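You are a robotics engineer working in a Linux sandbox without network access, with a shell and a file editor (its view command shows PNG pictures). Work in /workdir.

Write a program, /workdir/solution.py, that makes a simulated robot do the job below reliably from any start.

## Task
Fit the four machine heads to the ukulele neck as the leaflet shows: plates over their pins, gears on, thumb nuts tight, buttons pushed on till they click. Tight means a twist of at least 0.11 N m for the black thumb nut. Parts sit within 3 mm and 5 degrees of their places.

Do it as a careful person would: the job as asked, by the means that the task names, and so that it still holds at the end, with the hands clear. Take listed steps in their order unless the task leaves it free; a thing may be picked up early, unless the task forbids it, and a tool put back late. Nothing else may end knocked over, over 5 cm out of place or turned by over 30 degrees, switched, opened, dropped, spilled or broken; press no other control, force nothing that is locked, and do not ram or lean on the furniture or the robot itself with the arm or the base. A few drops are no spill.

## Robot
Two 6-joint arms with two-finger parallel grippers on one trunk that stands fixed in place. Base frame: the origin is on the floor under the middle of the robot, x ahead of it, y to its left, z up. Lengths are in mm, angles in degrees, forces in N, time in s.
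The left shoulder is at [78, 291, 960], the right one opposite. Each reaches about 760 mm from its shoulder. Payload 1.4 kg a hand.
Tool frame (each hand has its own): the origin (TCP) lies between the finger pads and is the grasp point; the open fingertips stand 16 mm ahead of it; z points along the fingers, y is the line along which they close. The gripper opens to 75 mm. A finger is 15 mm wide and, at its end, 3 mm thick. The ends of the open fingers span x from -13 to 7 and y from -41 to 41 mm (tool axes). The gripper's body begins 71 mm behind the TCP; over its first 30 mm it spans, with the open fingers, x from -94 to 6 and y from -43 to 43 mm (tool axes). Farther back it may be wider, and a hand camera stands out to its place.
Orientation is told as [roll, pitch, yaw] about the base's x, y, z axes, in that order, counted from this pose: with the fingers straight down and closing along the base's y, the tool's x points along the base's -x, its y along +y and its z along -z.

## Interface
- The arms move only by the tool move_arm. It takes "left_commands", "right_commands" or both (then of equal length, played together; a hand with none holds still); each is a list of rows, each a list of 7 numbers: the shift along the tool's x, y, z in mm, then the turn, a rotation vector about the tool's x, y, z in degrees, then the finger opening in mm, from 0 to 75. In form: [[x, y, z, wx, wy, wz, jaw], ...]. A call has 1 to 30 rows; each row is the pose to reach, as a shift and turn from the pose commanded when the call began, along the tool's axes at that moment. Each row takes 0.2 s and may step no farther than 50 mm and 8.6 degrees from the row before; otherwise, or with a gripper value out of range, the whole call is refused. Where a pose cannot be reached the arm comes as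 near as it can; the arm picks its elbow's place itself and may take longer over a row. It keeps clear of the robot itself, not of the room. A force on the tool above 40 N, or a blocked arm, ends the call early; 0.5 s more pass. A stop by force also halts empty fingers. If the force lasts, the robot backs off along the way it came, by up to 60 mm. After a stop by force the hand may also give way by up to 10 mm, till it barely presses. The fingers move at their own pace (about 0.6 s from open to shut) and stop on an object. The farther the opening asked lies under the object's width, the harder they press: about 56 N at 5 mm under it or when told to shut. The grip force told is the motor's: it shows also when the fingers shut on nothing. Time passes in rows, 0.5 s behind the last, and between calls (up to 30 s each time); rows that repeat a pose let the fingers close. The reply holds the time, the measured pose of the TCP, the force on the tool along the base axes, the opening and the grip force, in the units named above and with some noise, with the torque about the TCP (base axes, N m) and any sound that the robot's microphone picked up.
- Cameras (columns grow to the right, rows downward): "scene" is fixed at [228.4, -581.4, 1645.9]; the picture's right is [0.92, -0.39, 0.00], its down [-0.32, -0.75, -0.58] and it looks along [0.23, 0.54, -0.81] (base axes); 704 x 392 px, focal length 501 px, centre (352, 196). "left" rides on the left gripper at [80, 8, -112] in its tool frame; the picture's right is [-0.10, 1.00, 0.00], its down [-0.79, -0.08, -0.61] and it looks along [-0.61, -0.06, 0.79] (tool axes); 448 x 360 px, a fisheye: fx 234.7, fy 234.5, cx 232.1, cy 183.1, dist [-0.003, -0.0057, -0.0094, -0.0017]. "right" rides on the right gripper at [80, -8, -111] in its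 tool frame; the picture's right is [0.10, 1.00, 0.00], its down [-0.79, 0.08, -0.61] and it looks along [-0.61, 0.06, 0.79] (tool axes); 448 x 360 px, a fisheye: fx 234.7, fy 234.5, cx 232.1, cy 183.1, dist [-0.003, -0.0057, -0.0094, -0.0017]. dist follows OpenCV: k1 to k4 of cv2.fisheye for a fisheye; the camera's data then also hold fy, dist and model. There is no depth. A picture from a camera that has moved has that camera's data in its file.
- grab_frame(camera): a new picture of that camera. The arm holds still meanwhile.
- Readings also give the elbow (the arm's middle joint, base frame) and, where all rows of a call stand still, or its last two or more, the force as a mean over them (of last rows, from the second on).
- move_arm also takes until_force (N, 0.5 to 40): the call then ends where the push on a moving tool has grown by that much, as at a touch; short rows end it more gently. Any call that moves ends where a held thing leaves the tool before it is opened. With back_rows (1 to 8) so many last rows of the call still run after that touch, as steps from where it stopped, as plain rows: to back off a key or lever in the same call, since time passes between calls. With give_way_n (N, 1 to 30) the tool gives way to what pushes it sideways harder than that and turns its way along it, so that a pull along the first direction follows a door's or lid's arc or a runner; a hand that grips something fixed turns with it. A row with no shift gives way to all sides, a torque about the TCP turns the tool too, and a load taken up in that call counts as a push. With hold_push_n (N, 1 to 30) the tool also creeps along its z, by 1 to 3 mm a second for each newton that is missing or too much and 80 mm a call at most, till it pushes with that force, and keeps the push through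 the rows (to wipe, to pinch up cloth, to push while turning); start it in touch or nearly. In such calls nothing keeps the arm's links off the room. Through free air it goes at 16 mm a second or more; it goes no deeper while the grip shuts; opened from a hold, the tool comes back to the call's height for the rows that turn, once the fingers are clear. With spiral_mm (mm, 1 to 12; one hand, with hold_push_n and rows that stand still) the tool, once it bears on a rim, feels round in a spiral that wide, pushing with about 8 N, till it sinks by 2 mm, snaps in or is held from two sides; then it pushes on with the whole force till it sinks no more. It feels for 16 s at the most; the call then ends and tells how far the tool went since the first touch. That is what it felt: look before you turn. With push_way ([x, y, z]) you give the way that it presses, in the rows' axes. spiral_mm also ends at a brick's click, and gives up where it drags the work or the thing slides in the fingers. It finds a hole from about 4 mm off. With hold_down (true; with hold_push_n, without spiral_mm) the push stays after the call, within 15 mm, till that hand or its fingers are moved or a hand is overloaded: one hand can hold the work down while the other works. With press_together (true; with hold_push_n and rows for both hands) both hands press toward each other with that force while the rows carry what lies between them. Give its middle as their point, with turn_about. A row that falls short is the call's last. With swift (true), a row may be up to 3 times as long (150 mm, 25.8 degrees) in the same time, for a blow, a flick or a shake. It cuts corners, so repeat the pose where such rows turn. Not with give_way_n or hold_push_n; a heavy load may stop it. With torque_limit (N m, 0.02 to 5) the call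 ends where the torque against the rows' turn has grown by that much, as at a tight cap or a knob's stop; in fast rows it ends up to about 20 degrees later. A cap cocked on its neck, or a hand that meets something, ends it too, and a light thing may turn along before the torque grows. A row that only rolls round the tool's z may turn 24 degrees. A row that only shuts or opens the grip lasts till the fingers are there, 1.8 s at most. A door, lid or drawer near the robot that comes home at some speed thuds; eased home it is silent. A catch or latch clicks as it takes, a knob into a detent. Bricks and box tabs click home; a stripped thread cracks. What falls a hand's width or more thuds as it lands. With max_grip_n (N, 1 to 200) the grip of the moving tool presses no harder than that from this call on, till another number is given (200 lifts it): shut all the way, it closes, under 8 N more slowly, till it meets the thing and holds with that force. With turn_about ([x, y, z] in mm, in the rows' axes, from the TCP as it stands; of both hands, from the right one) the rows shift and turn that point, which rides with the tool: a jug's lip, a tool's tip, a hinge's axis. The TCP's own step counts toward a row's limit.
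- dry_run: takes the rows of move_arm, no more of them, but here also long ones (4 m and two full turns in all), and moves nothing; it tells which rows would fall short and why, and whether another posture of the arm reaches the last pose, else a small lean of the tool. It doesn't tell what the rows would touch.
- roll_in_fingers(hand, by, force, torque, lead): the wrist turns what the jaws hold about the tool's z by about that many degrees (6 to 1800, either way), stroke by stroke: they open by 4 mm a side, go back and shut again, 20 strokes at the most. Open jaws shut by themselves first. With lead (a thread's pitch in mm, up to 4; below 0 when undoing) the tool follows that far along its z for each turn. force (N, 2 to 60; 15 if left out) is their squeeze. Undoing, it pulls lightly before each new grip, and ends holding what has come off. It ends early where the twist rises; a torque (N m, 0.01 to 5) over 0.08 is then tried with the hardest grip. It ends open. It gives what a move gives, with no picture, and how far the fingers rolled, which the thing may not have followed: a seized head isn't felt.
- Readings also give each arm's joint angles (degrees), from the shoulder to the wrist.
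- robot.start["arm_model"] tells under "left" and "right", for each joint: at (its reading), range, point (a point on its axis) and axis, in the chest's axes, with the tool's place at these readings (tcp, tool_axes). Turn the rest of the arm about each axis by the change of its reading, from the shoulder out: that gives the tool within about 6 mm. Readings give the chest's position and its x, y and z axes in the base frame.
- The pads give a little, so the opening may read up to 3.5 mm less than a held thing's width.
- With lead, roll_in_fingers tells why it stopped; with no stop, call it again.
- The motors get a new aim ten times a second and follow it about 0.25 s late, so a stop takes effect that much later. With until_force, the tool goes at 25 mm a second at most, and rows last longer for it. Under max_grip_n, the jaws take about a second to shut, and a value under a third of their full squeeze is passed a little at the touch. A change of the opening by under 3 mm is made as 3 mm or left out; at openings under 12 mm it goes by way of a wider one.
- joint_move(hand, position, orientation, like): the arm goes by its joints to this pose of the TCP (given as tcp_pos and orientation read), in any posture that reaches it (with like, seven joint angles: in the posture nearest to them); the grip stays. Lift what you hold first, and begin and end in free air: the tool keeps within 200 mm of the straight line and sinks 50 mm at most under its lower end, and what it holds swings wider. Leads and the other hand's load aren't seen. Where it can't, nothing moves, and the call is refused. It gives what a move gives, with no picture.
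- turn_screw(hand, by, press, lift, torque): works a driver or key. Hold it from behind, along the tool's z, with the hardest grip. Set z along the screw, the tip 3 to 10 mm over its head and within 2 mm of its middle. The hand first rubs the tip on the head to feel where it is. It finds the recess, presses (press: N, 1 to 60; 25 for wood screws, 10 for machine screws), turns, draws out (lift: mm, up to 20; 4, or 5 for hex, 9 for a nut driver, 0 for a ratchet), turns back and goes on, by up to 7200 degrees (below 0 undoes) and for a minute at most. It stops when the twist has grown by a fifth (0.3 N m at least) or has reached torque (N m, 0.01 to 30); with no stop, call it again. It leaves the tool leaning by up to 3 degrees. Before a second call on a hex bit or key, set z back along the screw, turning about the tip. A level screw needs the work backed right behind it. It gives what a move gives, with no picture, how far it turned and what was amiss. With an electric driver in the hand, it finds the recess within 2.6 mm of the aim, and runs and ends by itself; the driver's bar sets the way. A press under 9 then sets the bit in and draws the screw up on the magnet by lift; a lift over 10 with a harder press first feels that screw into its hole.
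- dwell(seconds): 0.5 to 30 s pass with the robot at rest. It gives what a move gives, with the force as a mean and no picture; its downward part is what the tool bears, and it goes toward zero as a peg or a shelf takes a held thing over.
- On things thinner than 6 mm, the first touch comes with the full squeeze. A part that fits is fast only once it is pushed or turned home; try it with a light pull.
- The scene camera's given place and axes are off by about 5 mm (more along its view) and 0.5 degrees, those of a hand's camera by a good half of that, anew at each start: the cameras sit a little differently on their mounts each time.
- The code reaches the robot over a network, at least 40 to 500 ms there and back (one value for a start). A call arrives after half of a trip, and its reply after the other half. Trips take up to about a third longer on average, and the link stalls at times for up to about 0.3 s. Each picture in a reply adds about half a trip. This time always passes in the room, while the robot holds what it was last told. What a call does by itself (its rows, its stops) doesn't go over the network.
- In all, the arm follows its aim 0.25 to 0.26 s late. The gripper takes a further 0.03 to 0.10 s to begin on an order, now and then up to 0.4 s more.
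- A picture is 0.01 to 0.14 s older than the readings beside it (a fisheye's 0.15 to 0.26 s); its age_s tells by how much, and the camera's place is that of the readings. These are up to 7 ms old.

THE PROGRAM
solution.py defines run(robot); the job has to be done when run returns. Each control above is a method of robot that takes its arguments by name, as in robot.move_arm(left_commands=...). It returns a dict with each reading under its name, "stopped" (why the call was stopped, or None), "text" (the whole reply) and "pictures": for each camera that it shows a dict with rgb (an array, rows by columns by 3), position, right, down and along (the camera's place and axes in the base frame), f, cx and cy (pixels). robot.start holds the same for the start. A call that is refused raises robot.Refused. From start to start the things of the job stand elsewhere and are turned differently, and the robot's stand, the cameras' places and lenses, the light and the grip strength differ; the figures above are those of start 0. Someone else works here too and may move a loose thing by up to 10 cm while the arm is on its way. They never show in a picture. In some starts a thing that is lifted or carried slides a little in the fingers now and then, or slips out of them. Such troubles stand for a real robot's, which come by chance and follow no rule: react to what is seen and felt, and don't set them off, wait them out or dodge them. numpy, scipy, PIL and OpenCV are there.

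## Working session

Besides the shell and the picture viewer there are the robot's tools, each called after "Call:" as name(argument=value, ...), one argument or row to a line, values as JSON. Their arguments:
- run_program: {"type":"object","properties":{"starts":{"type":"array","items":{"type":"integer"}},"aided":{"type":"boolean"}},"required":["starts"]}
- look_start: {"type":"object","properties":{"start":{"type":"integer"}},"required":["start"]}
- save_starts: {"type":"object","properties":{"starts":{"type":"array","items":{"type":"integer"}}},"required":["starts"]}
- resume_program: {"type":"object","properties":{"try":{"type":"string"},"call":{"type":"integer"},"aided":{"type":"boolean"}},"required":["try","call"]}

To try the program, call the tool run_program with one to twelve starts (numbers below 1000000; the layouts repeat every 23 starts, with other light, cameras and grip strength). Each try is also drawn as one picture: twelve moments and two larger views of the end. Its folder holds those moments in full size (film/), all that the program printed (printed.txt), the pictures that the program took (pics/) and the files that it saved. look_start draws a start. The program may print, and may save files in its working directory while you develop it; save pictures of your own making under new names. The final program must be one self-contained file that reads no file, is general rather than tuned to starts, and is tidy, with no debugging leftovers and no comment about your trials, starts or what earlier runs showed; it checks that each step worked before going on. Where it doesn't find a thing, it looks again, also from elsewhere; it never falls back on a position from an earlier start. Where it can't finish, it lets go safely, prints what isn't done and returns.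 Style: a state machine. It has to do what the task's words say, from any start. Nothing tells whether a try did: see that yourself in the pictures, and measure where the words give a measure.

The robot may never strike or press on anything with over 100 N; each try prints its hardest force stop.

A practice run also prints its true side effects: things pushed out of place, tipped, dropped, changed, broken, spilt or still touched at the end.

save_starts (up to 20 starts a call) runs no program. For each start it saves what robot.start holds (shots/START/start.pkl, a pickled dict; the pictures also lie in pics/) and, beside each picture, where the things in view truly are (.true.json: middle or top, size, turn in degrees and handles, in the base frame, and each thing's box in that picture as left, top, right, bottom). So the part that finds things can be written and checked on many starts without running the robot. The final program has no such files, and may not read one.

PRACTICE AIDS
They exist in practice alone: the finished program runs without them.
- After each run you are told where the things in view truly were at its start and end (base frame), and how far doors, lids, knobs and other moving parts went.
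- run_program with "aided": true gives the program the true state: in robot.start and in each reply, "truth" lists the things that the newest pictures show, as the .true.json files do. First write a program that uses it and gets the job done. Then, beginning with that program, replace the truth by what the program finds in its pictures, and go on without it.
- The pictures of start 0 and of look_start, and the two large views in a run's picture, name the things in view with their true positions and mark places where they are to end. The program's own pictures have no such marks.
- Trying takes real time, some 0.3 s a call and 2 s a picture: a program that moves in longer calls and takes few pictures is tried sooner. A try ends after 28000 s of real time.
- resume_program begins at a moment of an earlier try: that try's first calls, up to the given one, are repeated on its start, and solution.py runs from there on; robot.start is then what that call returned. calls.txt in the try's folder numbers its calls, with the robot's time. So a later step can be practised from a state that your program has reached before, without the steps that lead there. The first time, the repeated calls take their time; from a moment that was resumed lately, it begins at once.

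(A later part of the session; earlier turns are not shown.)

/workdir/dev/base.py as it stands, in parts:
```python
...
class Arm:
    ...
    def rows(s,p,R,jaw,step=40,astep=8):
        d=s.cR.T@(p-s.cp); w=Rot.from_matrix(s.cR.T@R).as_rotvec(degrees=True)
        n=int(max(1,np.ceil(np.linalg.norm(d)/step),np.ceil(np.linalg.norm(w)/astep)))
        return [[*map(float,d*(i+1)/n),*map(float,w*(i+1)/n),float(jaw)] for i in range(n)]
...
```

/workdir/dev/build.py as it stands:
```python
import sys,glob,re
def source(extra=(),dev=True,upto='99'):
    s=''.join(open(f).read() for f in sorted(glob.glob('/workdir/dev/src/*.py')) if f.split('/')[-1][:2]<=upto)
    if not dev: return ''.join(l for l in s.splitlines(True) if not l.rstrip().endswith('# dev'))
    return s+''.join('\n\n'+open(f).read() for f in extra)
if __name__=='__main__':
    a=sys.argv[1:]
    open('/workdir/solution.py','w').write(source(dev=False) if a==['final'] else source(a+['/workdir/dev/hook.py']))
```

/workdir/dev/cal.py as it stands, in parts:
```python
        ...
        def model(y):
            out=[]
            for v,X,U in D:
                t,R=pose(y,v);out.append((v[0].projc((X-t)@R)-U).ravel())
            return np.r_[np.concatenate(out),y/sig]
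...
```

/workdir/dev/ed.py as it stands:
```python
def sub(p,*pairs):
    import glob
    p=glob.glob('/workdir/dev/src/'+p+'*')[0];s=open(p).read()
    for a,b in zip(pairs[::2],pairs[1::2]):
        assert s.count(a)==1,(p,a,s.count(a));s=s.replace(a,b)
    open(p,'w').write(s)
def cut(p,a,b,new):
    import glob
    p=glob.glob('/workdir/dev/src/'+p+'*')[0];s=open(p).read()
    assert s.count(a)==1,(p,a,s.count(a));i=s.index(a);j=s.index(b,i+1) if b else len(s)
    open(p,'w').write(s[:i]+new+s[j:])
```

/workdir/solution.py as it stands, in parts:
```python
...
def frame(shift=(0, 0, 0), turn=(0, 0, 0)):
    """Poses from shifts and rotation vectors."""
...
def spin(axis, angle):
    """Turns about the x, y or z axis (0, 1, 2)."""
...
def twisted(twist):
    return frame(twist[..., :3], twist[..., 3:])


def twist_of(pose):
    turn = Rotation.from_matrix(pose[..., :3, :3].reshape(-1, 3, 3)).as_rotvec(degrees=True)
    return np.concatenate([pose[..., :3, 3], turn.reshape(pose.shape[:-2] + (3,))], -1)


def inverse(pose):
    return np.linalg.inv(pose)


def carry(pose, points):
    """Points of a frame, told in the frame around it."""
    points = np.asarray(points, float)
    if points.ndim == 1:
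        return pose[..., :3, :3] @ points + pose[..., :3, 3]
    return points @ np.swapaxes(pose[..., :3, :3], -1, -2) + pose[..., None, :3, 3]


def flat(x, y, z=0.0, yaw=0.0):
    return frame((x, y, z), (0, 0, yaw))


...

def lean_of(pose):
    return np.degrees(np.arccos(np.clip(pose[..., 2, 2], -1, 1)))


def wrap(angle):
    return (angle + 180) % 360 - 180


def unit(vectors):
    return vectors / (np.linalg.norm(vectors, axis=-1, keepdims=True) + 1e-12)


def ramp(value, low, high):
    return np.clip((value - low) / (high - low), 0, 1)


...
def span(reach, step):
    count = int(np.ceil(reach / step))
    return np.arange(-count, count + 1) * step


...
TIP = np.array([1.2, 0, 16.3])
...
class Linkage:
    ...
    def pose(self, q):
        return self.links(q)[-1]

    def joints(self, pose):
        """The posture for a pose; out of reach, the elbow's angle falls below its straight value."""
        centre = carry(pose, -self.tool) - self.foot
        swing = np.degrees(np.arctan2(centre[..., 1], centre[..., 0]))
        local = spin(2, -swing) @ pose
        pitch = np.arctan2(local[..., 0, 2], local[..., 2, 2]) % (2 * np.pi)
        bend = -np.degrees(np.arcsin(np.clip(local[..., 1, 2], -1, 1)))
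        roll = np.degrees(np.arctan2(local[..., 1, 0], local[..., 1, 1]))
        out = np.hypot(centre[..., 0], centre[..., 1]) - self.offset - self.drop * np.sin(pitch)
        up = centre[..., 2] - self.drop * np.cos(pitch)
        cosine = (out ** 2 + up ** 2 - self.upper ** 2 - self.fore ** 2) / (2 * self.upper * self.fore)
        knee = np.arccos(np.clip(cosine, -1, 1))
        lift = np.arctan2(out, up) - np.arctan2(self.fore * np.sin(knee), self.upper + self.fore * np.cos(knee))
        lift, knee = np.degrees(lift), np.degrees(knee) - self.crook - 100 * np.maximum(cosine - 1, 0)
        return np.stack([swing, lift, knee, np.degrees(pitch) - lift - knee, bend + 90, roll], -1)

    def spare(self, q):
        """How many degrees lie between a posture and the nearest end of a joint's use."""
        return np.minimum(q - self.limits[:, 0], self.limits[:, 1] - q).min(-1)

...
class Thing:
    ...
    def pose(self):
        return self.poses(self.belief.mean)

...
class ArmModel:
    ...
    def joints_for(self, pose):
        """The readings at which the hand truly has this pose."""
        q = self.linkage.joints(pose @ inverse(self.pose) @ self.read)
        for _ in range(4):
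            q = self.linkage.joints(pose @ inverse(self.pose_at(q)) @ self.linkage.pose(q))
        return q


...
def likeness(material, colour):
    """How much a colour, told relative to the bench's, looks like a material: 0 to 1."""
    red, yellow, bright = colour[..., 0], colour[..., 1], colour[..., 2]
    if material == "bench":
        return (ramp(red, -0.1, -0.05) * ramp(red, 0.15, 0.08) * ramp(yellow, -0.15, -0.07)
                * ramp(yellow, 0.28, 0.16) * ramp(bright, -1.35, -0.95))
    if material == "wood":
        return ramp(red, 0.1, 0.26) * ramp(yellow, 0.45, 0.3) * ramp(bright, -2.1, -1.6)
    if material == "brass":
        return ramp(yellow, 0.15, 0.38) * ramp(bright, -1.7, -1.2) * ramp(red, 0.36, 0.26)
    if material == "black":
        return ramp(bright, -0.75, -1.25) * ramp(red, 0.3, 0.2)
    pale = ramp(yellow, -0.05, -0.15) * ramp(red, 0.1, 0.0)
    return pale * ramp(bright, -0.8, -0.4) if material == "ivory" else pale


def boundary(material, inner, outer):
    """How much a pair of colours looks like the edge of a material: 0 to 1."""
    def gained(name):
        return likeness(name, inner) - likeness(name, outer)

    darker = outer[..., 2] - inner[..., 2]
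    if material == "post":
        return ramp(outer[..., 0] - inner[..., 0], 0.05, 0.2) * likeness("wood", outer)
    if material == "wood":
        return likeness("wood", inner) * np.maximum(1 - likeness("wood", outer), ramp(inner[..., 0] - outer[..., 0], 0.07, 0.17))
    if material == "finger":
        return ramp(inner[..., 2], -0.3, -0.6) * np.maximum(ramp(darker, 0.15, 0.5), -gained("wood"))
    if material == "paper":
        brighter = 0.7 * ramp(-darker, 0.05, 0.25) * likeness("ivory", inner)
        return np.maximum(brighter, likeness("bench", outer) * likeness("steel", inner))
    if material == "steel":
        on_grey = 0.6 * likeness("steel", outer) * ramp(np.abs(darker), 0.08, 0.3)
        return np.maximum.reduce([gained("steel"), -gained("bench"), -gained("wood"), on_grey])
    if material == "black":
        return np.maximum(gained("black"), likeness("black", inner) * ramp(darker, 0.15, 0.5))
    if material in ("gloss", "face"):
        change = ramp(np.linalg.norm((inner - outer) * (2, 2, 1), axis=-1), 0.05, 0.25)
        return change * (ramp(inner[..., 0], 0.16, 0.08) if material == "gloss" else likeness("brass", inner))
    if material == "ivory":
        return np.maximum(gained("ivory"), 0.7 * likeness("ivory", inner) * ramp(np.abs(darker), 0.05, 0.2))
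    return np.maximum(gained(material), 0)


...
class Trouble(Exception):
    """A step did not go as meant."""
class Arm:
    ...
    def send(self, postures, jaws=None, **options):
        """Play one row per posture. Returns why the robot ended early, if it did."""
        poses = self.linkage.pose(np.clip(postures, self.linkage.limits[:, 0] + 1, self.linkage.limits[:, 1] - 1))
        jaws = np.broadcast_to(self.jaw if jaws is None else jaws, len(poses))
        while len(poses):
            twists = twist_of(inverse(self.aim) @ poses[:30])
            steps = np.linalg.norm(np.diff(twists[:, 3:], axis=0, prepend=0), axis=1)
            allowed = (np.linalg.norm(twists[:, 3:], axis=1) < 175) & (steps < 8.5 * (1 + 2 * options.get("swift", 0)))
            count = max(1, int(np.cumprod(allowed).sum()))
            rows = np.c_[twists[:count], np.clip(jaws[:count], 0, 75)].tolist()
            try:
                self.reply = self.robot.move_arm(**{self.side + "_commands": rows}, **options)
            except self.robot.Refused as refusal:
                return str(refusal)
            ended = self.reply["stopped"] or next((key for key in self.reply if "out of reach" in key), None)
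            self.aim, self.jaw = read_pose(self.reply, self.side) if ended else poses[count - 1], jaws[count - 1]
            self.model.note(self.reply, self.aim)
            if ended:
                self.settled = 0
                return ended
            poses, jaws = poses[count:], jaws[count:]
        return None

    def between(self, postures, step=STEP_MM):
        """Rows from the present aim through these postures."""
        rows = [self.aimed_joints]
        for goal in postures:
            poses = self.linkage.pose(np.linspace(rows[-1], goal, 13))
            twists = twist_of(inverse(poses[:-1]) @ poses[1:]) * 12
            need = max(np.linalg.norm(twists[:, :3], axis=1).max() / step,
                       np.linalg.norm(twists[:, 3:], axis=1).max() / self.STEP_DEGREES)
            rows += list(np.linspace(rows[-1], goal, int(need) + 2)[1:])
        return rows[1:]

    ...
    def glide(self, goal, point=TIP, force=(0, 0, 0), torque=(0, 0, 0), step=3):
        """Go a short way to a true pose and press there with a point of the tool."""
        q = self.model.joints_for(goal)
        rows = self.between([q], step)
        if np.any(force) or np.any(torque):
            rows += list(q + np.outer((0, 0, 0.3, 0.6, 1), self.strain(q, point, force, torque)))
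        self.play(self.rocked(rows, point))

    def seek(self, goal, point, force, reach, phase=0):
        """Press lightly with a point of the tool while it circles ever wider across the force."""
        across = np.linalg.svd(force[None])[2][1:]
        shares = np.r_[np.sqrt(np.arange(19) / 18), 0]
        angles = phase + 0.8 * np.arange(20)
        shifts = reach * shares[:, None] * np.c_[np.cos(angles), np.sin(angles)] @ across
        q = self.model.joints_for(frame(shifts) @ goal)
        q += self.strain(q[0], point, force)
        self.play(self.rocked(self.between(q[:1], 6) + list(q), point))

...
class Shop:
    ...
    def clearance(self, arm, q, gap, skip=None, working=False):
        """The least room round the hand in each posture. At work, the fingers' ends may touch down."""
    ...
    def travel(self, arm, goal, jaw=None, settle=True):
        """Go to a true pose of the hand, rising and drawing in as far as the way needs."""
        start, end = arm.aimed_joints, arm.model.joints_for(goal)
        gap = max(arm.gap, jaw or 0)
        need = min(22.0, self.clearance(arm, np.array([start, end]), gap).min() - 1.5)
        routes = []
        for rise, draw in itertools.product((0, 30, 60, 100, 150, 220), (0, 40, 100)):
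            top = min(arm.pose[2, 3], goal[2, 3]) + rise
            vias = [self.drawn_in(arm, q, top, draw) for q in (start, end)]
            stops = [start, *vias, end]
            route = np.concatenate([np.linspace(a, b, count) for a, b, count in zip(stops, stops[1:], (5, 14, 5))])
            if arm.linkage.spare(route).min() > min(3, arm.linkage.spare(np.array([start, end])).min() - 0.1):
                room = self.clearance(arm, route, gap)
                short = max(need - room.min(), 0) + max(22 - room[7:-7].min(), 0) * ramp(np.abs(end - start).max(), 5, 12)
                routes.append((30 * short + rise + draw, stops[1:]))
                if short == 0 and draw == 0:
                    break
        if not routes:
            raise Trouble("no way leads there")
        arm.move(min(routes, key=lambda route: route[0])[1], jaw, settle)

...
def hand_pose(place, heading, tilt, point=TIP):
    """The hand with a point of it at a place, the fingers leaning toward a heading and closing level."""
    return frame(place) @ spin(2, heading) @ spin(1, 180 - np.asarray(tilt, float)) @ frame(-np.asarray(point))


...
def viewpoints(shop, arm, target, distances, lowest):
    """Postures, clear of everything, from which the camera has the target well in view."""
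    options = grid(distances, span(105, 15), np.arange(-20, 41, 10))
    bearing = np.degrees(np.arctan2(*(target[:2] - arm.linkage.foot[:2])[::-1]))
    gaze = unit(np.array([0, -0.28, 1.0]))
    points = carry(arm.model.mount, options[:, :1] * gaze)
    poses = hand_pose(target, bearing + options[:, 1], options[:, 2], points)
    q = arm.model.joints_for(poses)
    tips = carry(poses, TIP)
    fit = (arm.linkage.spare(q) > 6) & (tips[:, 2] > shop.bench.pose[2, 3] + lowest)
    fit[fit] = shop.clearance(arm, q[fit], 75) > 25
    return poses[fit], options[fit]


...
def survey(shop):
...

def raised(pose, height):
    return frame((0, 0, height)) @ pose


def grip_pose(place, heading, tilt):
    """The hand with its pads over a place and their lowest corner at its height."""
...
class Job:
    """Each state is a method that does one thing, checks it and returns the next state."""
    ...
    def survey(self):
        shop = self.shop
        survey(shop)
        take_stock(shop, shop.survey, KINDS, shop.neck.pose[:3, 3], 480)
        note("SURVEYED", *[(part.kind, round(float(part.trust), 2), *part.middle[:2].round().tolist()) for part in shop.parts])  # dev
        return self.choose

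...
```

```bash
cd /workdir; head -c 1800 dev/fake.py; echo; echo ----; head -c 1500 dev/t3.py; echo ----; ls out | head -40; ls shots/9 shots/9/pics; head -c 700 shots/9/pics/*scene.true.json
```

```text
from lib import *
class Fake:
    "perfect kinematics, start pictures only: for catching slips of the pen"
    class Refused(Exception): pass
    def __init__(s,n):
        s.start=pickle.load(open(f'shots/{n}/start.pkl','rb'));s.pose={d:read_pose(s.start,d) for d in SIDES};s.r=dict(s.start);s.n=0
    def move_arm(s,**k):
        s.n+=1;r=dict(s.r)
        for d in SIDES:
            rows=k.get(d+'_commands')
            if rows:
                a=np.array([[0]*7]+rows);df=np.diff(a,axis=0)
                assert len(rows)<=30 and np.linalg.norm(df[:,:3],axis=1).max()<50 and np.linalg.norm(df[:,3:6],axis=1).max()<8.6,df
                T=s.pose[d]=s.pose[d]@twisted(a[-1,:6]);r[d+'_tcp_pos']=T[:3,3];r[d+'_orientation']=Rotation.from_matrix((T@spin(1,180))[:3,:3]).as_euler('xyz',degrees=True);r[d+'_finger_gap']=a[-1,6]
        s.r=r;return r
    def grab_frame(s,camera): return {'pictures':{camera:s.start['pictures'][camera]}}

----
import sys;sys.path.insert(0,'dev')
from base import *
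from scipy.optimize import least_squares
np.set_printoptions(suppress=True,precision=2,linewidth=170)
start,log=pickle.load(open(f'runs/007_start3/log.pkl','rb'))
k=Kin(start,'right')
c0=Cam(log[0]['pic'])
# true pose of the first view
T=[t for t in json.load(open(f'shots/3/pics/000_right.true.json'))['things'] if 'box' in t and t['name']!='machine head']
X=np.array([t['centre'] for t in T]);uv=np.array([[(t['box'][0]+t['box'][2])/2,(t['box'][1]+t['box'][3])/2] for t in T])
r=least_squares(lambda x:(c0.projc((X-c0.t-x[3:])@(rot(x[:3])@c0.R))-uv).ravel(),np.zeros(6));x0=r.x;print(x0)
def pose(c,p,y): return p+y[3:]+rot(y[:3])@(c.t-p),rot(y[:3])@c.R
p0=np.array(log[0]['last']['right_tcp_pos'])
y0=np.r_[x0[:3],c0.t+x0[3:]-p0-rot(x0[:3])@(c0.t-p0)]
G=np.stack(np.meshgrid(np.arange(-14,15.),np.arange(-14,15.),[0]),-1)[:,:,0]*1.5
def patch(c,t,R,P):
    uv=c.projc((P+G-t)@R).astype(np.float32)
    return cv2.remap(cv2.cvtColor(c.rgb,cv2.COLOR_RGB2GRAY).astype(np.float32),uv[...,0],uv[...,1],cv2.INTER_LINEAR)
t,R=pose(c0,p0,y0);ref=[patch(c0,t,R,P) for P in X]
y=y0
for l in log:
    c=Cam(l['pic']);p=np.array(l['last']['right_tcp_pos']);q=np.array(l['last']['right_joint angles'])[IDX]
    y=y0.copy()
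    for it in range(3):
        t,R=pose(c,p,y);XX=[];U=[]
        for P,rf in zip(X,ref):
            W=np.eye(2,3,dtype=np.float32)
            try: cc,W=cv2.findTransformECC(rf,patch(c,t,R,P),W,cv2.MOTION_TRANSLATION,(3,50,1e-4),----
008_start19.pkl
009_start16.pkl
cases
m.png
m1.png
m2.png
shots/9:
pics
start.pkl

shots/9/pics:
000_left.json
000_left.png
000_left.true.json
000_right.json
000_right.png
000_right.true.json
000_scene.json
000_scene.png
000_scene.true.json
{"time_s": 0.0, "things": [{"name": "machine head", "centre": [475.0, -37.0, 746.0], "size": [44.0, 13.0, 56.0], "yaw": -114.0, "tilt": 90, "foot_top_z": [740.0, 753.0], "box": [381, 167, 403, 192]}, {"name": "brass gear", "centre": [577.0, 68.0, 744.0], "size": [24.0, 23.0, 8.0], "yaw": -173.0, "tilt": 0, "foot_top_z": [740.0, 748.0], "box": [370, 119, 380, 130]}, {"name": "machine head", "centre": [441.0, -147.0, 746.0], "size": [44.0, 13.0, 56.0], "yaw": -120.0, "tilt": 90, "foot_top_z": [740.0, 753.0], "box": [411, 205, 434, 229]}, {"name": "brass gear", "centre": [324.0, 186.0, 744.0], "size": [24.0, 23.0, 8.0], "yaw": -118.0, "tilt": 0, "foot_top_z": [740.0, 748.0], "box": [270, 174, 2
```

```bash
cd /workdir; cat > dev/t5.py <<'E'
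from ed import *
sub('60','''            twists = twist_of(inverse(self.aim) @ poses[:30])
            steps = np.linalg.norm(np.diff(twists[:, 3:], axis=0, prepend=0), axis=1)
            allowed = (np.linalg.norm(twists[:, 3:], axis=1) < 175) & (steps < 8.5 * (1 + 2 * options.get("swift", 0)))
            count = max(1, int(np.cumprod(allowed).sum()))
''','''            twists = twist_of(inverse(self.aim) @ poses[:30])
            steps = np.linalg.norm(np.diff(twists, axis=0, prepend=0).reshape(-1, 2, 3), axis=2)
            allowed = (steps < np.array([49, 8.5]) * (1 + 2 * options.get("swift", 0))).all(1)
            count = int(np.cumprod(allowed & (np.linalg.norm(twists[:, 3:], axis=1) < 175)).sum())
            if count == 0:
                poses, jaws = np.r_[[self.aim @ twisted(twists[0] / 2)], poses], np.r_[jaws[0], jaws]
                continue
''','''        for goal in postures:
            poses = self.linkage.pose(np.linspace(rows[-1], goal, 13))
''','''        for goal in postures:
            if self.linkage.spare(goal) < -1:
                raise Trouble(f"the {self.side} arm does not reach there")
            poses = self.linkage.pose(np.linspace(rows[-1], goal, 13))
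''','''    def seek(self''','''    def within_reach(self, pose):
        """The pose, leaned toward or away from the shoulder as little as the joints need."""
        tip, leans = carry(pose, TIP), span(24, 2)
        pivot = flat(*tip, bearing(tip - self.linkage.foot))
        poses = pivot @ spin(1, leans) @ inverse(pivot) @ pose
        return poses[np.argmax(np.minimum(self.linkage.spare(self.model.joints_for(poses)), 2) - np.abs(leans) / 100)]

    def lift(self, height, step=6):
        self.glide(self.within_reach(raised(self.pose, height)), step=step)

    def seek(self''')
sub('10','''def lean_of(pose):
    return np.degrees(np.arccos(np.clip(pose[..., 2, 2], -1, 1)))
''','''def lean_of(pose):
    return np.degrees(np.arccos(np.clip(pose[..., 2, 2], -1, 1)))


def bearing(way):
    return np.degrees(np.arctan2(way[..., 1], way[..., 0]))


def raised(pose, height):
    return frame((0, 0, height)) @ pose
''')
sub('80','''def raised(pose, height):
    return frame((0, 0, height)) @ pose


''','')
sub('75','''    bearing = np.degrees(np.arctan2(*(target[:2] - arm.linkage.foot[:2])[::-1]))
''','','hand_pose(target, bearing + options[:, 1]','hand_pose(target, bearing(target - arm.linkage.foot) + options[:, 1]')
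sub('30','np.degrees(np.arctan2(centre[..., 1], centre[..., 0]))','bearing(centre)')
sub('70','''        start, end = arm.aimed_joints, arm.model.joints_for(goal)
        gap = max(arm.gap, jaw or 0)
''','''        if self.clearance(arm, arm.model.q, arm.gap) < 2:
            arm.lift(25)
        start, end = arm.aimed_joints, arm.model.joints_for(arm.within_reach(goal))
        gap = max(arm.gap, jaw or 0)
''','''zip(stops, stops[1:], (5, 14, 5))])''','''zip(stops, stops[1:], (5, 24, 5))])''',
'room[7:-7]','room[9:-9]')
sub('50','''(ramp(inner[..., 0], 0.16, 0.08) if material == "gloss" else likeness("brass", inner))''','''(ramp(inner[..., 0], 0.16, 0.08) if material == "gloss" else likeness("brass", inner))''',
'''        return ramp(yellow, 0.15, 0.38) * ramp(bright, -1.7, -1.2) * ramp(red, 0.36, 0.26)''','''        return ramp(yellow, 0.15, 0.38) * ramp(bright, -1.7, -1.2) * ramp(red, 0.36, 0.26)''')
E
python3 dev/t5.py; cat > dev/x_survey.py <<'E'
def run(robot):
    Job(robot).survey()
E
python3 dev/build.py dev/x_survey.py; python3 -c "
import ast;ast.parse(open('/workdir/solution.py').read())"
```

```text
(no output)
```

Call:
run_program(
  starts=[1,2,4,6,8,9,11,12,13,15,17,18],
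  aided=true,
)

```text
start 1: the program ran to its end; ended at 143 s after 54 calls; force stops 0; side effects: none; picture: runs/023_start1/film.png
truly, at the start (base frame, mm): machine head middle [412.0, -130.0, 746.0], turned -90.0 degrees; brass gear middle [562.0, 227.0, 744.0], turned -78.0 degrees; machine head middle [420.0, -196.0, 746.0], turned -102.0 degrees; brass gear middle [571.0, 93.0, 744.0], turned -58.0 degrees; machine head middle [441.0, -275.0, 746.0], turned -81.0 degrees; brass gear middle [427.0, 6.0, 744.0], turned 170.0 degrees; machine head middle [357.0, -274.0, 746.0], turned -125.0 degrees; brass gear middle [368.0, 173.0, 744.0], turned 155.0 degrees; black thumb nut middle [475.0, 136.0, 745.0], turned 70.0 degrees; tuning button middle [488.0, 10.0, 744.0], turned -81.0 degrees; black thumb nut middle [473.0, 91.0, 745.0], turned -13.0 degrees; tuning button middle [360.0, 75.0, 744.0], turned -127.0 degrees; black thumb nut middle [424.0, -70.0, 745.0], turned 70.0 degrees; tuning button middle [473.0, -53.0, 744.0], turned -91.0 degrees; black thumb nut middle [338.0, -71.0, 745.0], turned 168.0 degrees; tuning button middle [353.0, -138.0, 744.0], turned -92.0 degrees
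truly, at the end (base frame, mm): machine head middle [412.0, -130.0, 746.0], turned -90.0 degrees; brass gear middle [562.0, 227.0, 744.0], turned -78.0 degrees; machine head middle [420.0, -196.0, 746.0], turned -102.0 degrees; brass gear middle [571.0, 93.0, 744.0], turned -58.0 degrees; machine head middle [441.0, -275.0, 746.0], turned -81.0 degrees; brass gear middle [427.0, 6.0, 744.0], turned 170.0 degrees; machine head middle [357.0, -274.0, 746.0], turned -125.0 degrees; brass gear middle [368.0, 173.0, 744.0], turned 155.0 degrees; black thumb nut middle [475.0, 136.0, 745.0], turned 70.0 degrees; tuning button middle [488.0, 10.0, 744.0], turned -81.0 degrees; black thumb nut middle [473.0, 91.0, 745.0], turned -13.0 degrees; tuning button middle [360.0, 75.0, 744.0], turned -127.0 degrees; black thumb nut middle [424.0, -70.0, 745.0], turned 70.0 degrees; tuning button middle [473.0, -53.0, 744.0], turned -91.0 degrees; black thumb nut middle [338.0, -71.0, 745.0], turned 168.0 degrees; tuning button middle [353.0, -138.0, 744.0], turned -92.0 degrees
cpu 34

start 2: the program ran to its end; ended at 176 s after 59 calls; force stops 0; side effects: none; picture: runs/023_start2/film.png
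truly, at the start (base frame, mm): machine head middle [363.0, -171.0, 746.0], turned -79.0 degrees; brass gear middle [504.0, -12.0, 744.0], turned 156.0 degrees; machine head middle [279.0, -239.0, 746.0], turned -127.0 degrees; brass gear middle [406.0, 95.0, 744.0], turned -148.0 degrees; machine head middle [316.0, -324.0, 746.0], turned -71.0 degrees; brass gear middle [401.0, 18.0, 744.0], turned -67.0 degrees; machine head middle [310.0, -409.0, 746.0], turned -121.0 degrees; brass gear middle [243.0, 108.0, 744.0], turned -101.0 degrees; black thumb nut middle [519.0, -115.0, 745.0], turned -87.0 degrees; tuning button middle [337.0, 114.0, 744.0], turned -63.0 degrees; black thumb nut middle [358.0, -108.0, 745.0], turned -27.0 degrees; tuning button middle [352.0, -60.0, 744.0], turned -91.0 degrees; black thumb nut middle [325.0, 59.0, 745.0], turned -138.0 degrees; tuning button middle [309.0, -40.0, 744.0], turned -90.0 degrees; black thumb nut middle [597.0, 96.0, 745.0], turned -28.0 degrees; tuning button middle [253.0, -127.0, 744.0], turned -105.0 degrees
truly, at the end (base frame, mm): machine head middle [363.0, -171.0, 746.0], turned -79.0 degrees; brass gear middle [504.0, -12.0, 744.0], turned 156.0 degrees; machine head middle [279.0, -239.0, 746.0], turned -127.0 degrees; brass gear middle [406.0, 95.0, 744.0], turned -148.0 degrees; machine head middle [316.0, -324.0, 746.0], turned -71.0 degrees; brass gear middle [401.0, 18.0, 744.0], turned -67.0 degrees; brass gear middle [243.0, 108.0, 744.0], turned -101.0 degrees; black thumb nut middle [519.0, -115.0, 745.0], turned -87.0 degrees; tuning button middle [337.0, 114.0, 744.0], turned -63.0 degrees; black thumb nut middle [358.0, -108.0, 745.0], turned -27.0 degrees; tuning button middle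 [352.0, -60.0, 744.0], turned -91.0 degrees; black thumb nut middle [325.0, 59.0, 745.0], turned -138.0 degrees; tuning button middle [309.0, -40.0, 744.0], turned -90.0 degrees; black thumb nut middle [597.0, 96.0, 745.0], turned -28.0 degrees; tuning button middle [253.0, -127.0, 744.0], turned -105.0 degrees; amplifier knob middle [406.0, 180.0, 748.0], turned -140.0 degrees
cpu 33

start 4: the program ran to its end; ended at 157 s after 57 calls; force stops 0; side effects: none; picture: runs/023_start4/film.png
truly, at the start (base frame, mm): machine head middle [329.0, -74.0, 746.0], turned -86.0 degrees; brass gear middle [472.0, 194.0, 744.0], turned 28.0 degrees; machine head middle [378.0, -153.0, 746.0], turned -121.0 degrees; brass gear middle [515.0, 117.0, 744.0], turned -167.0 degrees; machine head middle [290.0, -216.0, 746.0], turned -88.0 degrees; brass gear middle [350.0, 0.0, 744.0], turned 110.0 degrees; machine head middle [381.0, -303.0, 746.0], turned -75.0 degrees; brass gear middle [328.0, 90.0, 744.0], turned 88.0 degrees; black thumb nut middle [235.0, 153.0, 745.0], turned 96.0 degrees; tuning button middle [380.0, 130.0, 744.0], turned -52.0 degrees; black thumb nut middle [578.0, 228.0, 745.0], turned -154.0 degrees; tuning button middle [230.0, 75.0, 744.0], turned -109.0 degrees; black thumb nut middle [675.0, 285.0, 745.0], turned 82.0 degrees; tuning button middle [279.0, 76.0, 744.0], turned -82.0 degrees; black thumb nut middle [205.0, 244.0, 745.0], turned 12.0 degrees; tuning button middle [248.0, -107.0, 744.0], turned -92.0 degrees
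truly, at the end (base frame, mm): machine head middle [329.0, -74.0, 746.0], turned -86.0 degrees; brass gear middle [472.0, 194.0, 744.0], turned 28.0 degrees; machine head middle [378.0, -153.0, 746.0], turned -121.0 degrees; brass gear middle [515.0, 117.0, 744.0], turned -167.0 degrees; machine head middle [290.0, -216.0, 746.0], turned -88.0 degrees; brass gear middle [350.0, 0.0, 744.0], turned 110.0 degrees; machine head middle [381.0, -303.0, 746.0], turned -75.0 degrees; brass gear middle [328.0, 90.0, 744.0], turned 88.0 degrees; black thumb nut middle [235.0, 153.0, 745.0], turned 96.0 degrees; tuning button middle [380.0, 130.0, 744.0], turned -52.0 degrees; black thumb nut middle [578.0, 228.0, 745.0], turned -154.0 degrees; tuning button middle [230.0, 75.0, 744.0], turned -109.0 degrees; black thumb nut middle [675.0, 285.0, 745.0], turned 82.0 degrees; tuning button middle [279.0, 76.0, 744.0], turned -82.0 degrees; black thumb nut middle [205.0, 244.0, 745.0], turned 12.0 degrees; tuning button middle [248.0, -107.0, 744.0], turned -92.0 degrees
cpu 32

start 6: the program ran to its end; ended at 204 s after 61 calls; force stops 0; side effects: none; picture: runs/023_start6/film.png
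truly, at the start (base frame, mm): machine head middle [331.0, -176.0, 746.0], turned -100.0 degrees; brass gear middle [578.0, 101.0, 744.0], turned 127.0 degrees; machine head middle [318.0, -254.0, 746.0], turned -88.0 degrees; brass gear middle [447.0, 36.0, 744.0], turned 113.0 degrees; machine head middle [358.0, -321.0, 746.0], turned -84.0 degrees; brass gear middle [227.0, -94.0, 744.0], turned -99.0 degrees; machine head middle [337.0, -430.0, 746.0], turned -81.0 degrees; brass gear middle [366.0, -59.0, 744.0], turned -167.0 degrees; black thumb nut middle [218.0, 86.0, 745.0], turned 97.0 degrees; tuning button middle [279.0, 57.0, 744.0], turned -85.0 degrees; black thumb nut middle [391.0, 99.0, 745.0], turned 32.0 degrees; tuning button middle [331.0, -109.0, 744.0], turned -82.0 degrees; black thumb nut middle [226.0, -6.0, 745.0], turned -134.0 degrees; tuning button middle [312.0, 4.0, 744.0], turned -101.0 degrees; black thumb nut middle [378.0, -3.0, 745.0], turned 112.0 degrees; tuning button middle [240.0, -144.0, 744.0], turned -84.0 degrees
truly, at the end (base frame, mm): machine head middle [331.0, -176.0, 746.0], turned -100.0 degrees; brass gear middle [578.0, 101.0, 744.0], turned 127.0 degrees; machine head middle [318.0, -254.0, 746.0], turned -88.0 degrees; brass gear middle [447.0, 36.0, 744.0], turned 113.0 degrees; machine head middle [358.0, -321.0, 746.0], turned -84.0 degrees; brass gear middle [227.0, -94.0, 744.0], turned -99.0 degrees; machine head middle [337.0, -430.0, 746.0], turned -81.0 degrees; brass gear middle [366.0, -59.0, 744.0], turned -167.0 degrees; black thumb nut middle [218.0, 86.0, 745.0], turned 97.0 degrees; tuning button middle [279.0, 57.0, 744.0], turned -85.0 degrees; black thumb nut middle [391.0, 99.0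, 745.0], turned 32.0 degrees; tuning button middle [331.0, -109.0, 744.0], turned -82.0 degrees; black thumb nut middle [226.0, -6.0, 745.0], turned -134.0 degrees; tuning button middle [312.0, 4.0, 744.0], turned -101.0 degrees; black thumb nut middle [378.0, -3.0, 745.0], turned 112.0 degrees; tuning button middle [240.0, -144.0, 744.0], turned -84.0 degrees
cpu 32

start 8: the program ran to its end; ended at 165 s after 56 calls; force stops 0; side effects: none; picture: runs/023_start8/film.png
truly, at the start (base frame, mm): machine head middle [303.0, -122.0, 746.0], turned -88.0 degrees; brass gear middle [379.0, -52.0, 744.0], turned 172.0 degrees; machine head middle [329.0, -190.0, 746.0], turned -107.0 degrees; brass gear middle [324.0, 88.0, 744.0], turned 101.0 degrees; machine head middle [312.0, -277.0, 746.0], turned -97.0 degrees; brass gear middle [394.0, -198.0, 744.0], turned 110.0 degrees; machine head middle [374.0, -419.0, 746.0], turned -86.0 degrees; brass gear middle [380.0, 70.0, 744.0], turned 141.0 degrees; tuning button middle [273.0, 142.0, 744.0], turned -78.0 degrees; black thumb nut middle [334.0, 40.0, 745.0], turned 66.0 degrees; tuning button middle [272.0, 80.0, 744.0], turned -120.0 degrees; black thumb nut middle [336.0, 147.0, 745.0], turned 107.0 degrees; tuning button middle [365.0, -111.0, 744.0], turned -82.0 degrees; black thumb nut middle [227.0, 36.0, 745.0], turned 84.0 degrees; tuning button middle [261.0, -63.0, 744.0], turned -93.0 degrees; lamp jewel middle [302.0, 230.0, 751.0], turned -90.0 degrees
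truly, at the end (base frame, mm): machine head middle [303.0, -122.0, 746.0], turned -88.0 degrees; brass gear middle [379.0, -52.0, 744.0], turned 172.0 degrees; machine head middle [329.0, -190.0, 746.0], turned -107.0 degrees; brass gear middle [324.0, 88.0, 744.0], turned 101.0 degrees; machine head middle [312.0, -277.0, 746.0], turned -97.0 degrees; brass gear middle [394.0, -198.0, 744.0], turned 110.0 degrees; machine head middle [374.0, -419.0, 746.0], turned -86.0 degrees; brass gear middle [380.0, 70.0, 744.0], turned 141.0 degrees; black thumb nut middle [656.0, 154.0, 745.0], turned 12.0 degrees; tuning button middle [273.0, 142.0, 744.0], turned -78.0 degrees; black thumb nut middle [334.0, 40.0, 745.0], turned 66.0 degrees; tuning button middle [272.0, 80.0, 744.0], turned -120.0 degrees; black thumb nut middle [336.0, 147.0, 745.0], turned 107.0 degrees; tuning button middle [365.0, -111.0, 744.0], turned -82.0 degrees; black thumb nut middle [227.0, 36.0, 745.0], turned 84.0 degrees; tuning button middle [261.0, -63.0, 744.0], turned -93.0 degrees
cpu 33

start 9: the program ran to its end; ended at 188 s after 58 calls; force stops 0; side effects: none; picture: runs/023_start9/film.png
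truly, at the start (base frame, mm): machine head middle [475.0, -37.0, 746.0], turned -114.0 degrees; brass gear middle [577.0, 68.0, 744.0], turned -173.0 degrees; machine head middle [441.0, -147.0, 746.0], turned -120.0 degrees; brass gear middle [324.0, 186.0, 744.0], turned -118.0 degrees; machine head middle [362.0, -252.0, 746.0], turned -108.0 degrees; brass gear middle [525.0, 70.0, 744.0], turned -139.0 degrees; machine head middle [453.0, -385.0, 746.0], turned -80.0 degrees; brass gear middle [752.0, 199.0, 744.0], turned -163.0 degrees; black thumb nut middle [610.0, -140.0, 745.0], turned -169.0 degrees; tuning button middle [433.0, 146.0, 744.0], turned -75.0 degrees; black thumb nut middle [600.0, 121.0, 745.0], turned 114.0 degrees; tuning button middle [432.0, 77.0, 744.0], turned -83.0 degrees; black thumb nut middle [377.0, -176.0, 745.0], turned -31.0 degrees; tuning button middle [397.0, 29.0, 744.0], turned -78.0 degrees; black thumb nut middle [463.0, 27.0, 745.0], turned 78.0 degrees; tuning button middle [355.0, -111.0, 744.0], turned -92.0 degrees
truly, at the end (base frame, mm): machine head middle [475.0, -37.0, 746.0], turned -114.0 degrees; brass gear middle [577.0, 68.0, 744.0], turned -173.0 degrees; machine head middle [441.0, -147.0, 746.0], turned -120.0 degrees; brass gear middle [324.0, 186.0, 744.0], turned -118.0 degrees; machine head middle [362.0, -252.0, 746.0], turned -108.0 degrees; brass gear middle [525.0, 70.0, 744.0], turned -139.0 degrees; machine head middle [453.0, -385.0, 746.0], turned -80.0 degrees; brass gear middle [752.0, 199.0, 744.0], turned -163.0 degrees; black thumb nut middle [610.0, -140.0, 745.0], turned -169.0 degrees; tuning button middle [433.0, 146.0, 744.0], turned -75.0 degrees; black thumb nut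 middle [600.0, 121.0, 745.0], turned 114.0 degrees; tuning button middle [432.0, 77.0, 744.0], turned -83.0 degrees; black thumb nut middle [377.0, -176.0, 745.0], turned -31.0 degrees; tuning button middle [397.0, 29.0, 744.0], turned -78.0 degrees; black thumb nut middle [463.0, 27.0, 745.0], turned 78.0 degrees; tuning button middle [355.0, -111.0, 744.0], turned -92.0 degrees
cpu 34

start 11: the program ran to its end; ended at 179 s after 56 calls; force stops 0; side effects: none; picture: runs/023_start11/film.png
truly, at the start (base frame, mm): machine head middle [401.0, -75.0, 746.0], turned -96.0 degrees; brass gear middle [454.0, 36.0, 744.0], turned -79.0 degrees; machine head middle [394.0, -156.0, 746.0], turned -77.0 degrees; brass gear middle [436.0, 141.0, 744.0], turned 98.0 degrees; machine head middle [477.0, -168.0, 746.0], turned -72.0 degrees; brass gear middle [509.0, 118.0, 744.0], turned 174.0 degrees; machine head middle [366.0, -236.0, 746.0], turned -72.0 degrees; brass gear middle [674.0, 284.0, 744.0], turned -130.0 degrees; black thumb nut middle [568.0, 196.0, 745.0], turned 170.0 degrees; tuning button middle [403.0, 218.0, 744.0], turned -113.0 degrees; black thumb nut middle [479.0, -78.0, 745.0], turned -95.0 degrees; tuning button middle [356.0, 102.0, 744.0], turned -124.0 degrees; black thumb nut middle [518.0, 205.0, 745.0], turned 147.0 degrees; tuning button middle [411.0, 74.0, 744.0], turned -94.0 degrees; black thumb nut middle [478.0, 185.0, 745.0], turned -82.0 degrees; tuning button middle [368.0, 16.0, 744.0], turned -69.0 degrees
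truly, at the end (base frame, mm): machine head middle [401.0, -75.0, 746.0], turned -96.0 degrees; brass gear middle [454.0, 36.0, 744.0], turned -79.0 degrees; machine head middle [394.0, -156.0, 746.0], turned -77.0 degrees; brass gear middle [436.0, 141.0, 744.0], turned 98.0 degrees; machine head middle [477.0, -168.0, 746.0], turned -72.0 degrees; brass gear middle [509.0, 118.0, 744.0], turned 174.0 degrees; machine head middle [366.0, -236.0, 746.0], turned -72.0 degrees; brass gear middle [674.0, 284.0, 744.0], turned -130.0 degrees; black thumb nut middle [568.0, 196.0, 745.0], turned 170.0 degrees; tuning button middle [403.0, 218.0, 744.0], turned -113.0 degrees; black thumb nut middle [479.0, -78.0, 745.0], turned -95.0 degrees; tuning button middle [356.0, 102.0, 744.0], turned -124.0 degrees; black thumb nut middle [518.0, 205.0, 745.0], turned 147.0 degrees; tuning button middle [411.0, 74.0, 744.0], turned -94.0 degrees; black thumb nut middle [478.0, 185.0, 745.0], turned -82.0 degrees; tuning button middle [368.0, 16.0, 744.0], turned -69.0 degrees
cpu 33

start 12: the program ran to its end; ended at 142 s after 54 calls; force stops 0; side effects: none; picture: runs/023_start12/film.png
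truly, at the start (base frame, mm): machine head middle [416.0, -32.0, 746.0], turned -86.0 degrees; brass gear middle [461.0, 77.0, 744.0], turned -16.0 degrees; machine head middle [354.0, -208.0, 746.0], turned -97.0 degrees; brass gear middle [541.0, 152.0, 744.0], turned 9.0 degrees; machine head middle [351.0, -272.0, 746.0], turned -91.0 degrees; brass gear middle [273.0, -131.0, 744.0], turned -163.0 degrees; machine head middle [436.0, -367.0, 746.0], turned -90.0 degrees; brass gear middle [679.0, 145.0, 744.0], turned -61.0 degrees; tuning button middle [303.0, 129.0, 744.0], turned -81.0 degrees; black thumb nut middle [275.0, 72.0, 745.0], turned 83.0 degrees; tuning button middle [407.0, 75.0, 744.0], turned -88.0 degrees; black thumb nut middle [635.0, 139.0, 745.0], turned -90.0 degrees; tuning button middle [435.0, 27.0, 744.0], turned -88.0 degrees; black thumb nut middle [528.0, 90.0, 745.0], turned 149.0 degrees; tuning button middle [339.0, -45.0, 744.0], turned -75.0 degrees; lamp jewel middle [352.0, 230.0, 751.0], turned -90.0 degrees
truly, at the end (base frame, mm): machine head middle [416.0, -32.0, 746.0], turned -86.0 degrees; brass gear middle [461.0, 77.0, 744.0], turned -16.0 degrees; machine head middle [354.0, -208.0, 746.0], turned -97.0 degrees; brass gear middle [541.0, 152.0, 744.0], turned 9.0 degrees; machine head middle [351.0, -272.0, 746.0], turned -91.0 degrees; brass gear middle [273.0, -131.0, 744.0], turned -163.0 degrees; machine head middle [436.0, -367.0, 746.0], turned -90.0 degrees; brass gear middle [679.0, 145.0, 744.0], turned -61.0 degrees; tuning button middle [303.0, 129.0, 744.0], turned -81.0 degrees; black thumb nut middle [275.0, 72.0, 745.0], turned 83.0 degrees; tuning button middle [407.0, 75.0, 744.0],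 turned -88.0 degrees; black thumb nut middle [635.0, 139.0, 745.0], turned -90.0 degrees; tuning button middle [435.0, 27.0, 744.0], turned -88.0 degrees; black thumb nut middle [528.0, 90.0, 745.0], turned 149.0 degrees; tuning button middle [339.0, -45.0, 744.0], turned -75.0 degrees; lamp jewel middle [352.0, 230.0, 751.0], turned -90.0 degrees
cpu 32

start 13: the program ran to its end; ended at 174 s after 59 calls; force stops 0; side effects: none; picture: runs/023_start13/film.png
truly, at the start (base frame, mm): machine head middle [366.0, -74.0, 746.0], turned -93.0 degrees; brass gear middle [564.0, 259.0, 744.0], turned -101.0 degrees; machine head middle [283.0, -130.0, 746.0], turned -69.0 degrees; brass gear middle [362.0, 86.0, 744.0], turned 48.0 degrees; machine head middle [367.0, -229.0, 746.0], turned -107.0 degrees; brass gear middle [499.0, 152.0, 744.0], turned 15.0 degrees; machine head middle [378.0, -314.0, 746.0], turned -83.0 degrees; brass gear middle [224.0, -11.0, 744.0], turned -1.0 degrees; black thumb nut middle [324.0, 216.0, 745.0], turned 76.0 degrees; tuning button middle [248.0, 188.0, 744.0], turned -58.0 degrees; black thumb nut middle [392.0, 156.0, 745.0], turned -10.0 degrees; tuning button middle [238.0, 90.0, 744.0], turned -96.0 degrees; tuning button middle [287.0, 107.0, 744.0], turned -96.0 degrees; black thumb nut middle [522.0, 205.0, 745.0], turned 180.0 degrees; tuning button middle [368.0, 24.0, 744.0], turned -38.0 degrees; lamp jewel middle [302.0, 280.0, 751.0], turned -90.0 degrees
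truly, at the end (base frame, mm): machine head middle [366.0, -74.0, 746.0], turned -93.0 degrees; brass gear middle [564.0, 259.0, 744.0], turned -101.0 degrees; machine head middle [283.0, -130.0, 746.0], turned -69.0 degrees; brass gear middle [362.0, 86.0, 744.0], turned 48.0 degrees; machine head middle [367.0, -229.0, 746.0], turned -107.0 degrees; brass gear middle [499.0, 152.0, 744.0], turned 15.0 degrees; machine head middle [378.0, -314.0, 746.0], turned -83.0 degrees; brass gear middle [224.0, -11.0, 744.0], turned -1.0 degrees; black thumb nut middle [324.0, 216.0, 745.0], turned 76.0 degrees; tuning button middle [248.0, 188.0, 744.0], turned -58.0 degrees; black thumb nut middle [392.0, 156.0, 745.0], turned -10.0 degrees; tuning button middle [238.0, 90.0, 744.0], turned -96.0 degrees; black thumb nut middle [507.0, -51.0, 745.0], turned -17.0 degrees; tuning button middle [287.0, 107.0, 744.0], turned -96.0 degrees; black thumb nut middle [522.0, 205.0, 745.0], turned 180.0 degrees; tuning button middle [368.0, 24.0, 744.0], turned -38.0 degrees
cpu 32

start 15: the program ran to its end; ended at 150 s after 54 calls; force stops 0; side effects: none; picture: runs/023_start15/film.png
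truly, at the start (base frame, mm): machine head middle [444.0, -112.0, 746.0], turned -99.0 degrees; brass gear middle [614.0, -181.0, 744.0], turned 113.0 degrees; machine head middle [441.0, -184.0, 746.0], turned -99.0 degrees; brass gear middle [488.0, 88.0, 744.0], turned -100.0 degrees; machine head middle [363.0, -220.0, 746.0], turned -89.0 degrees; brass gear middle [572.0, 114.0, 744.0], turned 41.0 degrees; machine head middle [440.0, -283.0, 746.0], turned -114.0 degrees; brass gear middle [588.0, 53.0, 744.0], turned 138.0 degrees; black thumb nut middle [661.0, 196.0, 745.0], turned 64.0 degrees; tuning button middle [356.0, 122.0, 744.0], turned -95.0 degrees; black thumb nut middle [343.0, 176.0, 745.0], turned -153.0 degrees; tuning button middle [455.0, 134.0, 744.0], turned -99.0 degrees; black thumb nut middle [440.0, 182.0, 745.0], turned 63.0 degrees; tuning button middle [429.0, -21.0, 744.0], turned -82.0 degrees; black thumb nut middle [476.0, -7.0, 745.0], turned 65.0 degrees; tuning button middle [431.0, 36.0, 744.0], turned -82.0 degrees
truly, at the end (base frame, mm): machine head middle [444.0, -112.0, 746.0], turned -99.0 degrees; brass gear middle [614.0, -181.0, 744.0], turned 113.0 degrees; machine head middle [441.0, -184.0, 746.0], turned -99.0 degrees; brass gear middle [488.0, 88.0, 744.0], turned -100.0 degrees; machine head middle [363.0, -220.0, 746.0], turned -89.0 degrees; brass gear middle [572.0, 114.0, 744.0], turned 41.0 degrees; machine head middle [440.0, -283.0, 746.0], turned -114.0 degrees; brass gear middle [588.0, 53.0, 744.0], turned 138.0 degrees; black thumb nut middle [661.0, 196.0, 745.0], turned 64.0 degrees; tuning button middle [356.0, 122.0, 744.0], turned -95.0 degrees; black thumb nut middle [343.0,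 176.0, 745.0], turned -153.0 degrees; tuning button middle [455.0, 134.0, 744.0], turned -99.0 degrees; black thumb nut middle [440.0, 182.0, 745.0], turned 63.0 degrees; tuning button middle [429.0, -21.0, 744.0], turned -82.0 degrees; black thumb nut middle [476.0, -7.0, 745.0], turned 65.0 degrees; tuning button middle [431.0, 36.0, 744.0], turned -82.0 degrees
cpu 32

start 17: the program ran to its end; ended at 141 s after 52 calls; force stops 0; side effects: none; picture: runs/023_start17/film.png
truly, at the start (base frame, mm): machine head middle [447.0, -117.0, 746.0], turned -53.0 degrees; brass gear middle [363.0, -125.0, 744.0], turned 3.0 degrees; machine head middle [392.0, -207.0, 746.0], turned -95.0 degrees; brass gear middle [639.0, 160.0, 744.0], turned -124.0 degrees; machine head middle [403.0, -280.0, 746.0], turned -76.0 degrees; brass gear middle [435.0, 122.0, 744.0], turned -47.0 degrees; machine head middle [452.0, -358.0, 746.0], turned -99.0 degrees; brass gear middle [322.0, 55.0, 744.0], turned -33.0 degrees; black thumb nut middle [368.0, 192.0, 745.0], turned -160.0 degrees; tuning button middle [379.0, 136.0, 744.0], turned -99.0 degrees; black thumb nut middle [477.0, -19.0, 745.0], turned -26.0 degrees; tuning button middle [393.0, 48.0, 744.0], turned -126.0 degrees; black thumb nut middle [578.0, 98.0, 745.0], turned -103.0 degrees; tuning button middle [421.0, -4.0, 744.0], turned -66.0 degrees; black thumb nut middle [331.0, -82.0, 745.0], turned -116.0 degrees; tuning button middle [362.0, -18.0, 744.0], turned -78.0 degrees
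truly, at the end (base frame, mm): machine head middle [447.0, -117.0, 746.0], turned -53.0 degrees; brass gear middle [363.0, -125.0, 744.0], turned 3.0 degrees; machine head middle [392.0, -207.0, 746.0], turned -95.0 degrees; brass gear middle [639.0, 160.0, 744.0], turned -124.0 degrees; machine head middle [403.0, -280.0, 746.0], turned -76.0 degrees; brass gear middle [435.0, 122.0, 744.0], turned -47.0 degrees; machine head middle [452.0, -358.0, 746.0], turned -99.0 degrees; brass gear middle [322.0, 55.0, 744.0], turned -33.0 degrees; black thumb nut middle [368.0, 192.0, 745.0], turned -160.0 degrees; tuning button middle [379.0, 136.0, 744.0], turned -99.0 degrees; black thumb nut middle [477.0, -19.0, 745.0], turned -26.0 degrees; tuning button middle [393.0, 48.0, 744.0], turned -126.0 degrees; black thumb nut middle [578.0, 98.0, 745.0], turned -103.0 degrees; tuning button middle [421.0, -4.0, 744.0], turned -66.0 degrees; black thumb nut middle [331.0, -82.0, 745.0], turned -116.0 degrees; tuning button middle [362.0, -18.0, 744.0], turned -78.0 degrees
cpu 33

start 18: the program ran to its end; ended at 139 s after 52 calls; force stops 0; side effects: none; picture: runs/023_start18/film.png
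truly, at the start (base frame, mm): machine head middle [460.0, 139.0, 746.0], turned -41.0 degrees; brass gear middle [540.0, 454.0, 744.0], turned -48.0 degrees; machine head middle [535.0, 119.0, 746.0], turned -43.0 degrees; brass gear middle [487.0, 406.0, 744.0], turned 93.0 degrees; machine head middle [579.0, 59.0, 746.0], turned -41.0 degrees; brass gear middle [329.0, 269.0, 744.0], turned -141.0 degrees; machine head middle [631.0, -52.0, 746.0], turned -52.0 degrees; brass gear middle [509.0, 189.0, 744.0], turned 8.0 degrees; black thumb nut middle [210.0, 279.0, 745.0], turned -132.0 degrees; tuning button middle [320.0, 148.0, 744.0], turned -41.0 degrees; black thumb nut middle [450.0, 429.0, 745.0], turned -129.0 degrees; tuning button middle [262.0, 226.0, 744.0], turned -28.0 degrees; black thumb nut middle [409.0, 273.0, 745.0], turned -5.0 degrees; tuning button middle [450.0, 212.0, 744.0], turned -62.0 degrees; black thumb nut middle [394.0, 220.0, 745.0], turned -118.0 degrees; tuning button middle [363.0, 123.0, 744.0], turned -27.0 degrees
truly, at the end (base frame, mm): machine head middle [460.0, 139.0, 746.0], turned -41.0 degrees; brass gear middle [540.0, 454.0, 744.0], turned -48.0 degrees; machine head middle [535.0, 119.0, 746.0], turned -43.0 degrees; brass gear middle [487.0, 406.0, 744.0], turned 93.0 degrees; machine head middle [579.0, 59.0, 746.0], turned -41.0 degrees; brass gear middle [329.0, 269.0, 744.0], turned -141.0 degrees; machine head middle [631.0, -52.0, 746.0], turned -52.0 degrees; brass gear middle [509.0, 189.0, 744.0], turned 8.0 degrees; black thumb nut middle [210.0, 279.0, 745.0], turned -132.0 degrees; tuning button middle [320.0, 148.0, 744.0], turned -41.0 degrees; black thumb nut middle [450.0, 429.0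, 745.0], turned -129.0 degrees; tuning button middle [262.0, 226.0, 744.0], turned -28.0 degrees; black thumb nut middle [409.0, 273.0, 745.0], turned -5.0 degrees; tuning button middle [450.0, 212.0, 744.0], turned -62.0 degrees; black thumb nut middle [394.0, 220.0, 745.0], turned -118.0 degrees; tuning button middle [363.0, 123.0, 744.0], turned -27.0 degrees
cpu 30
```

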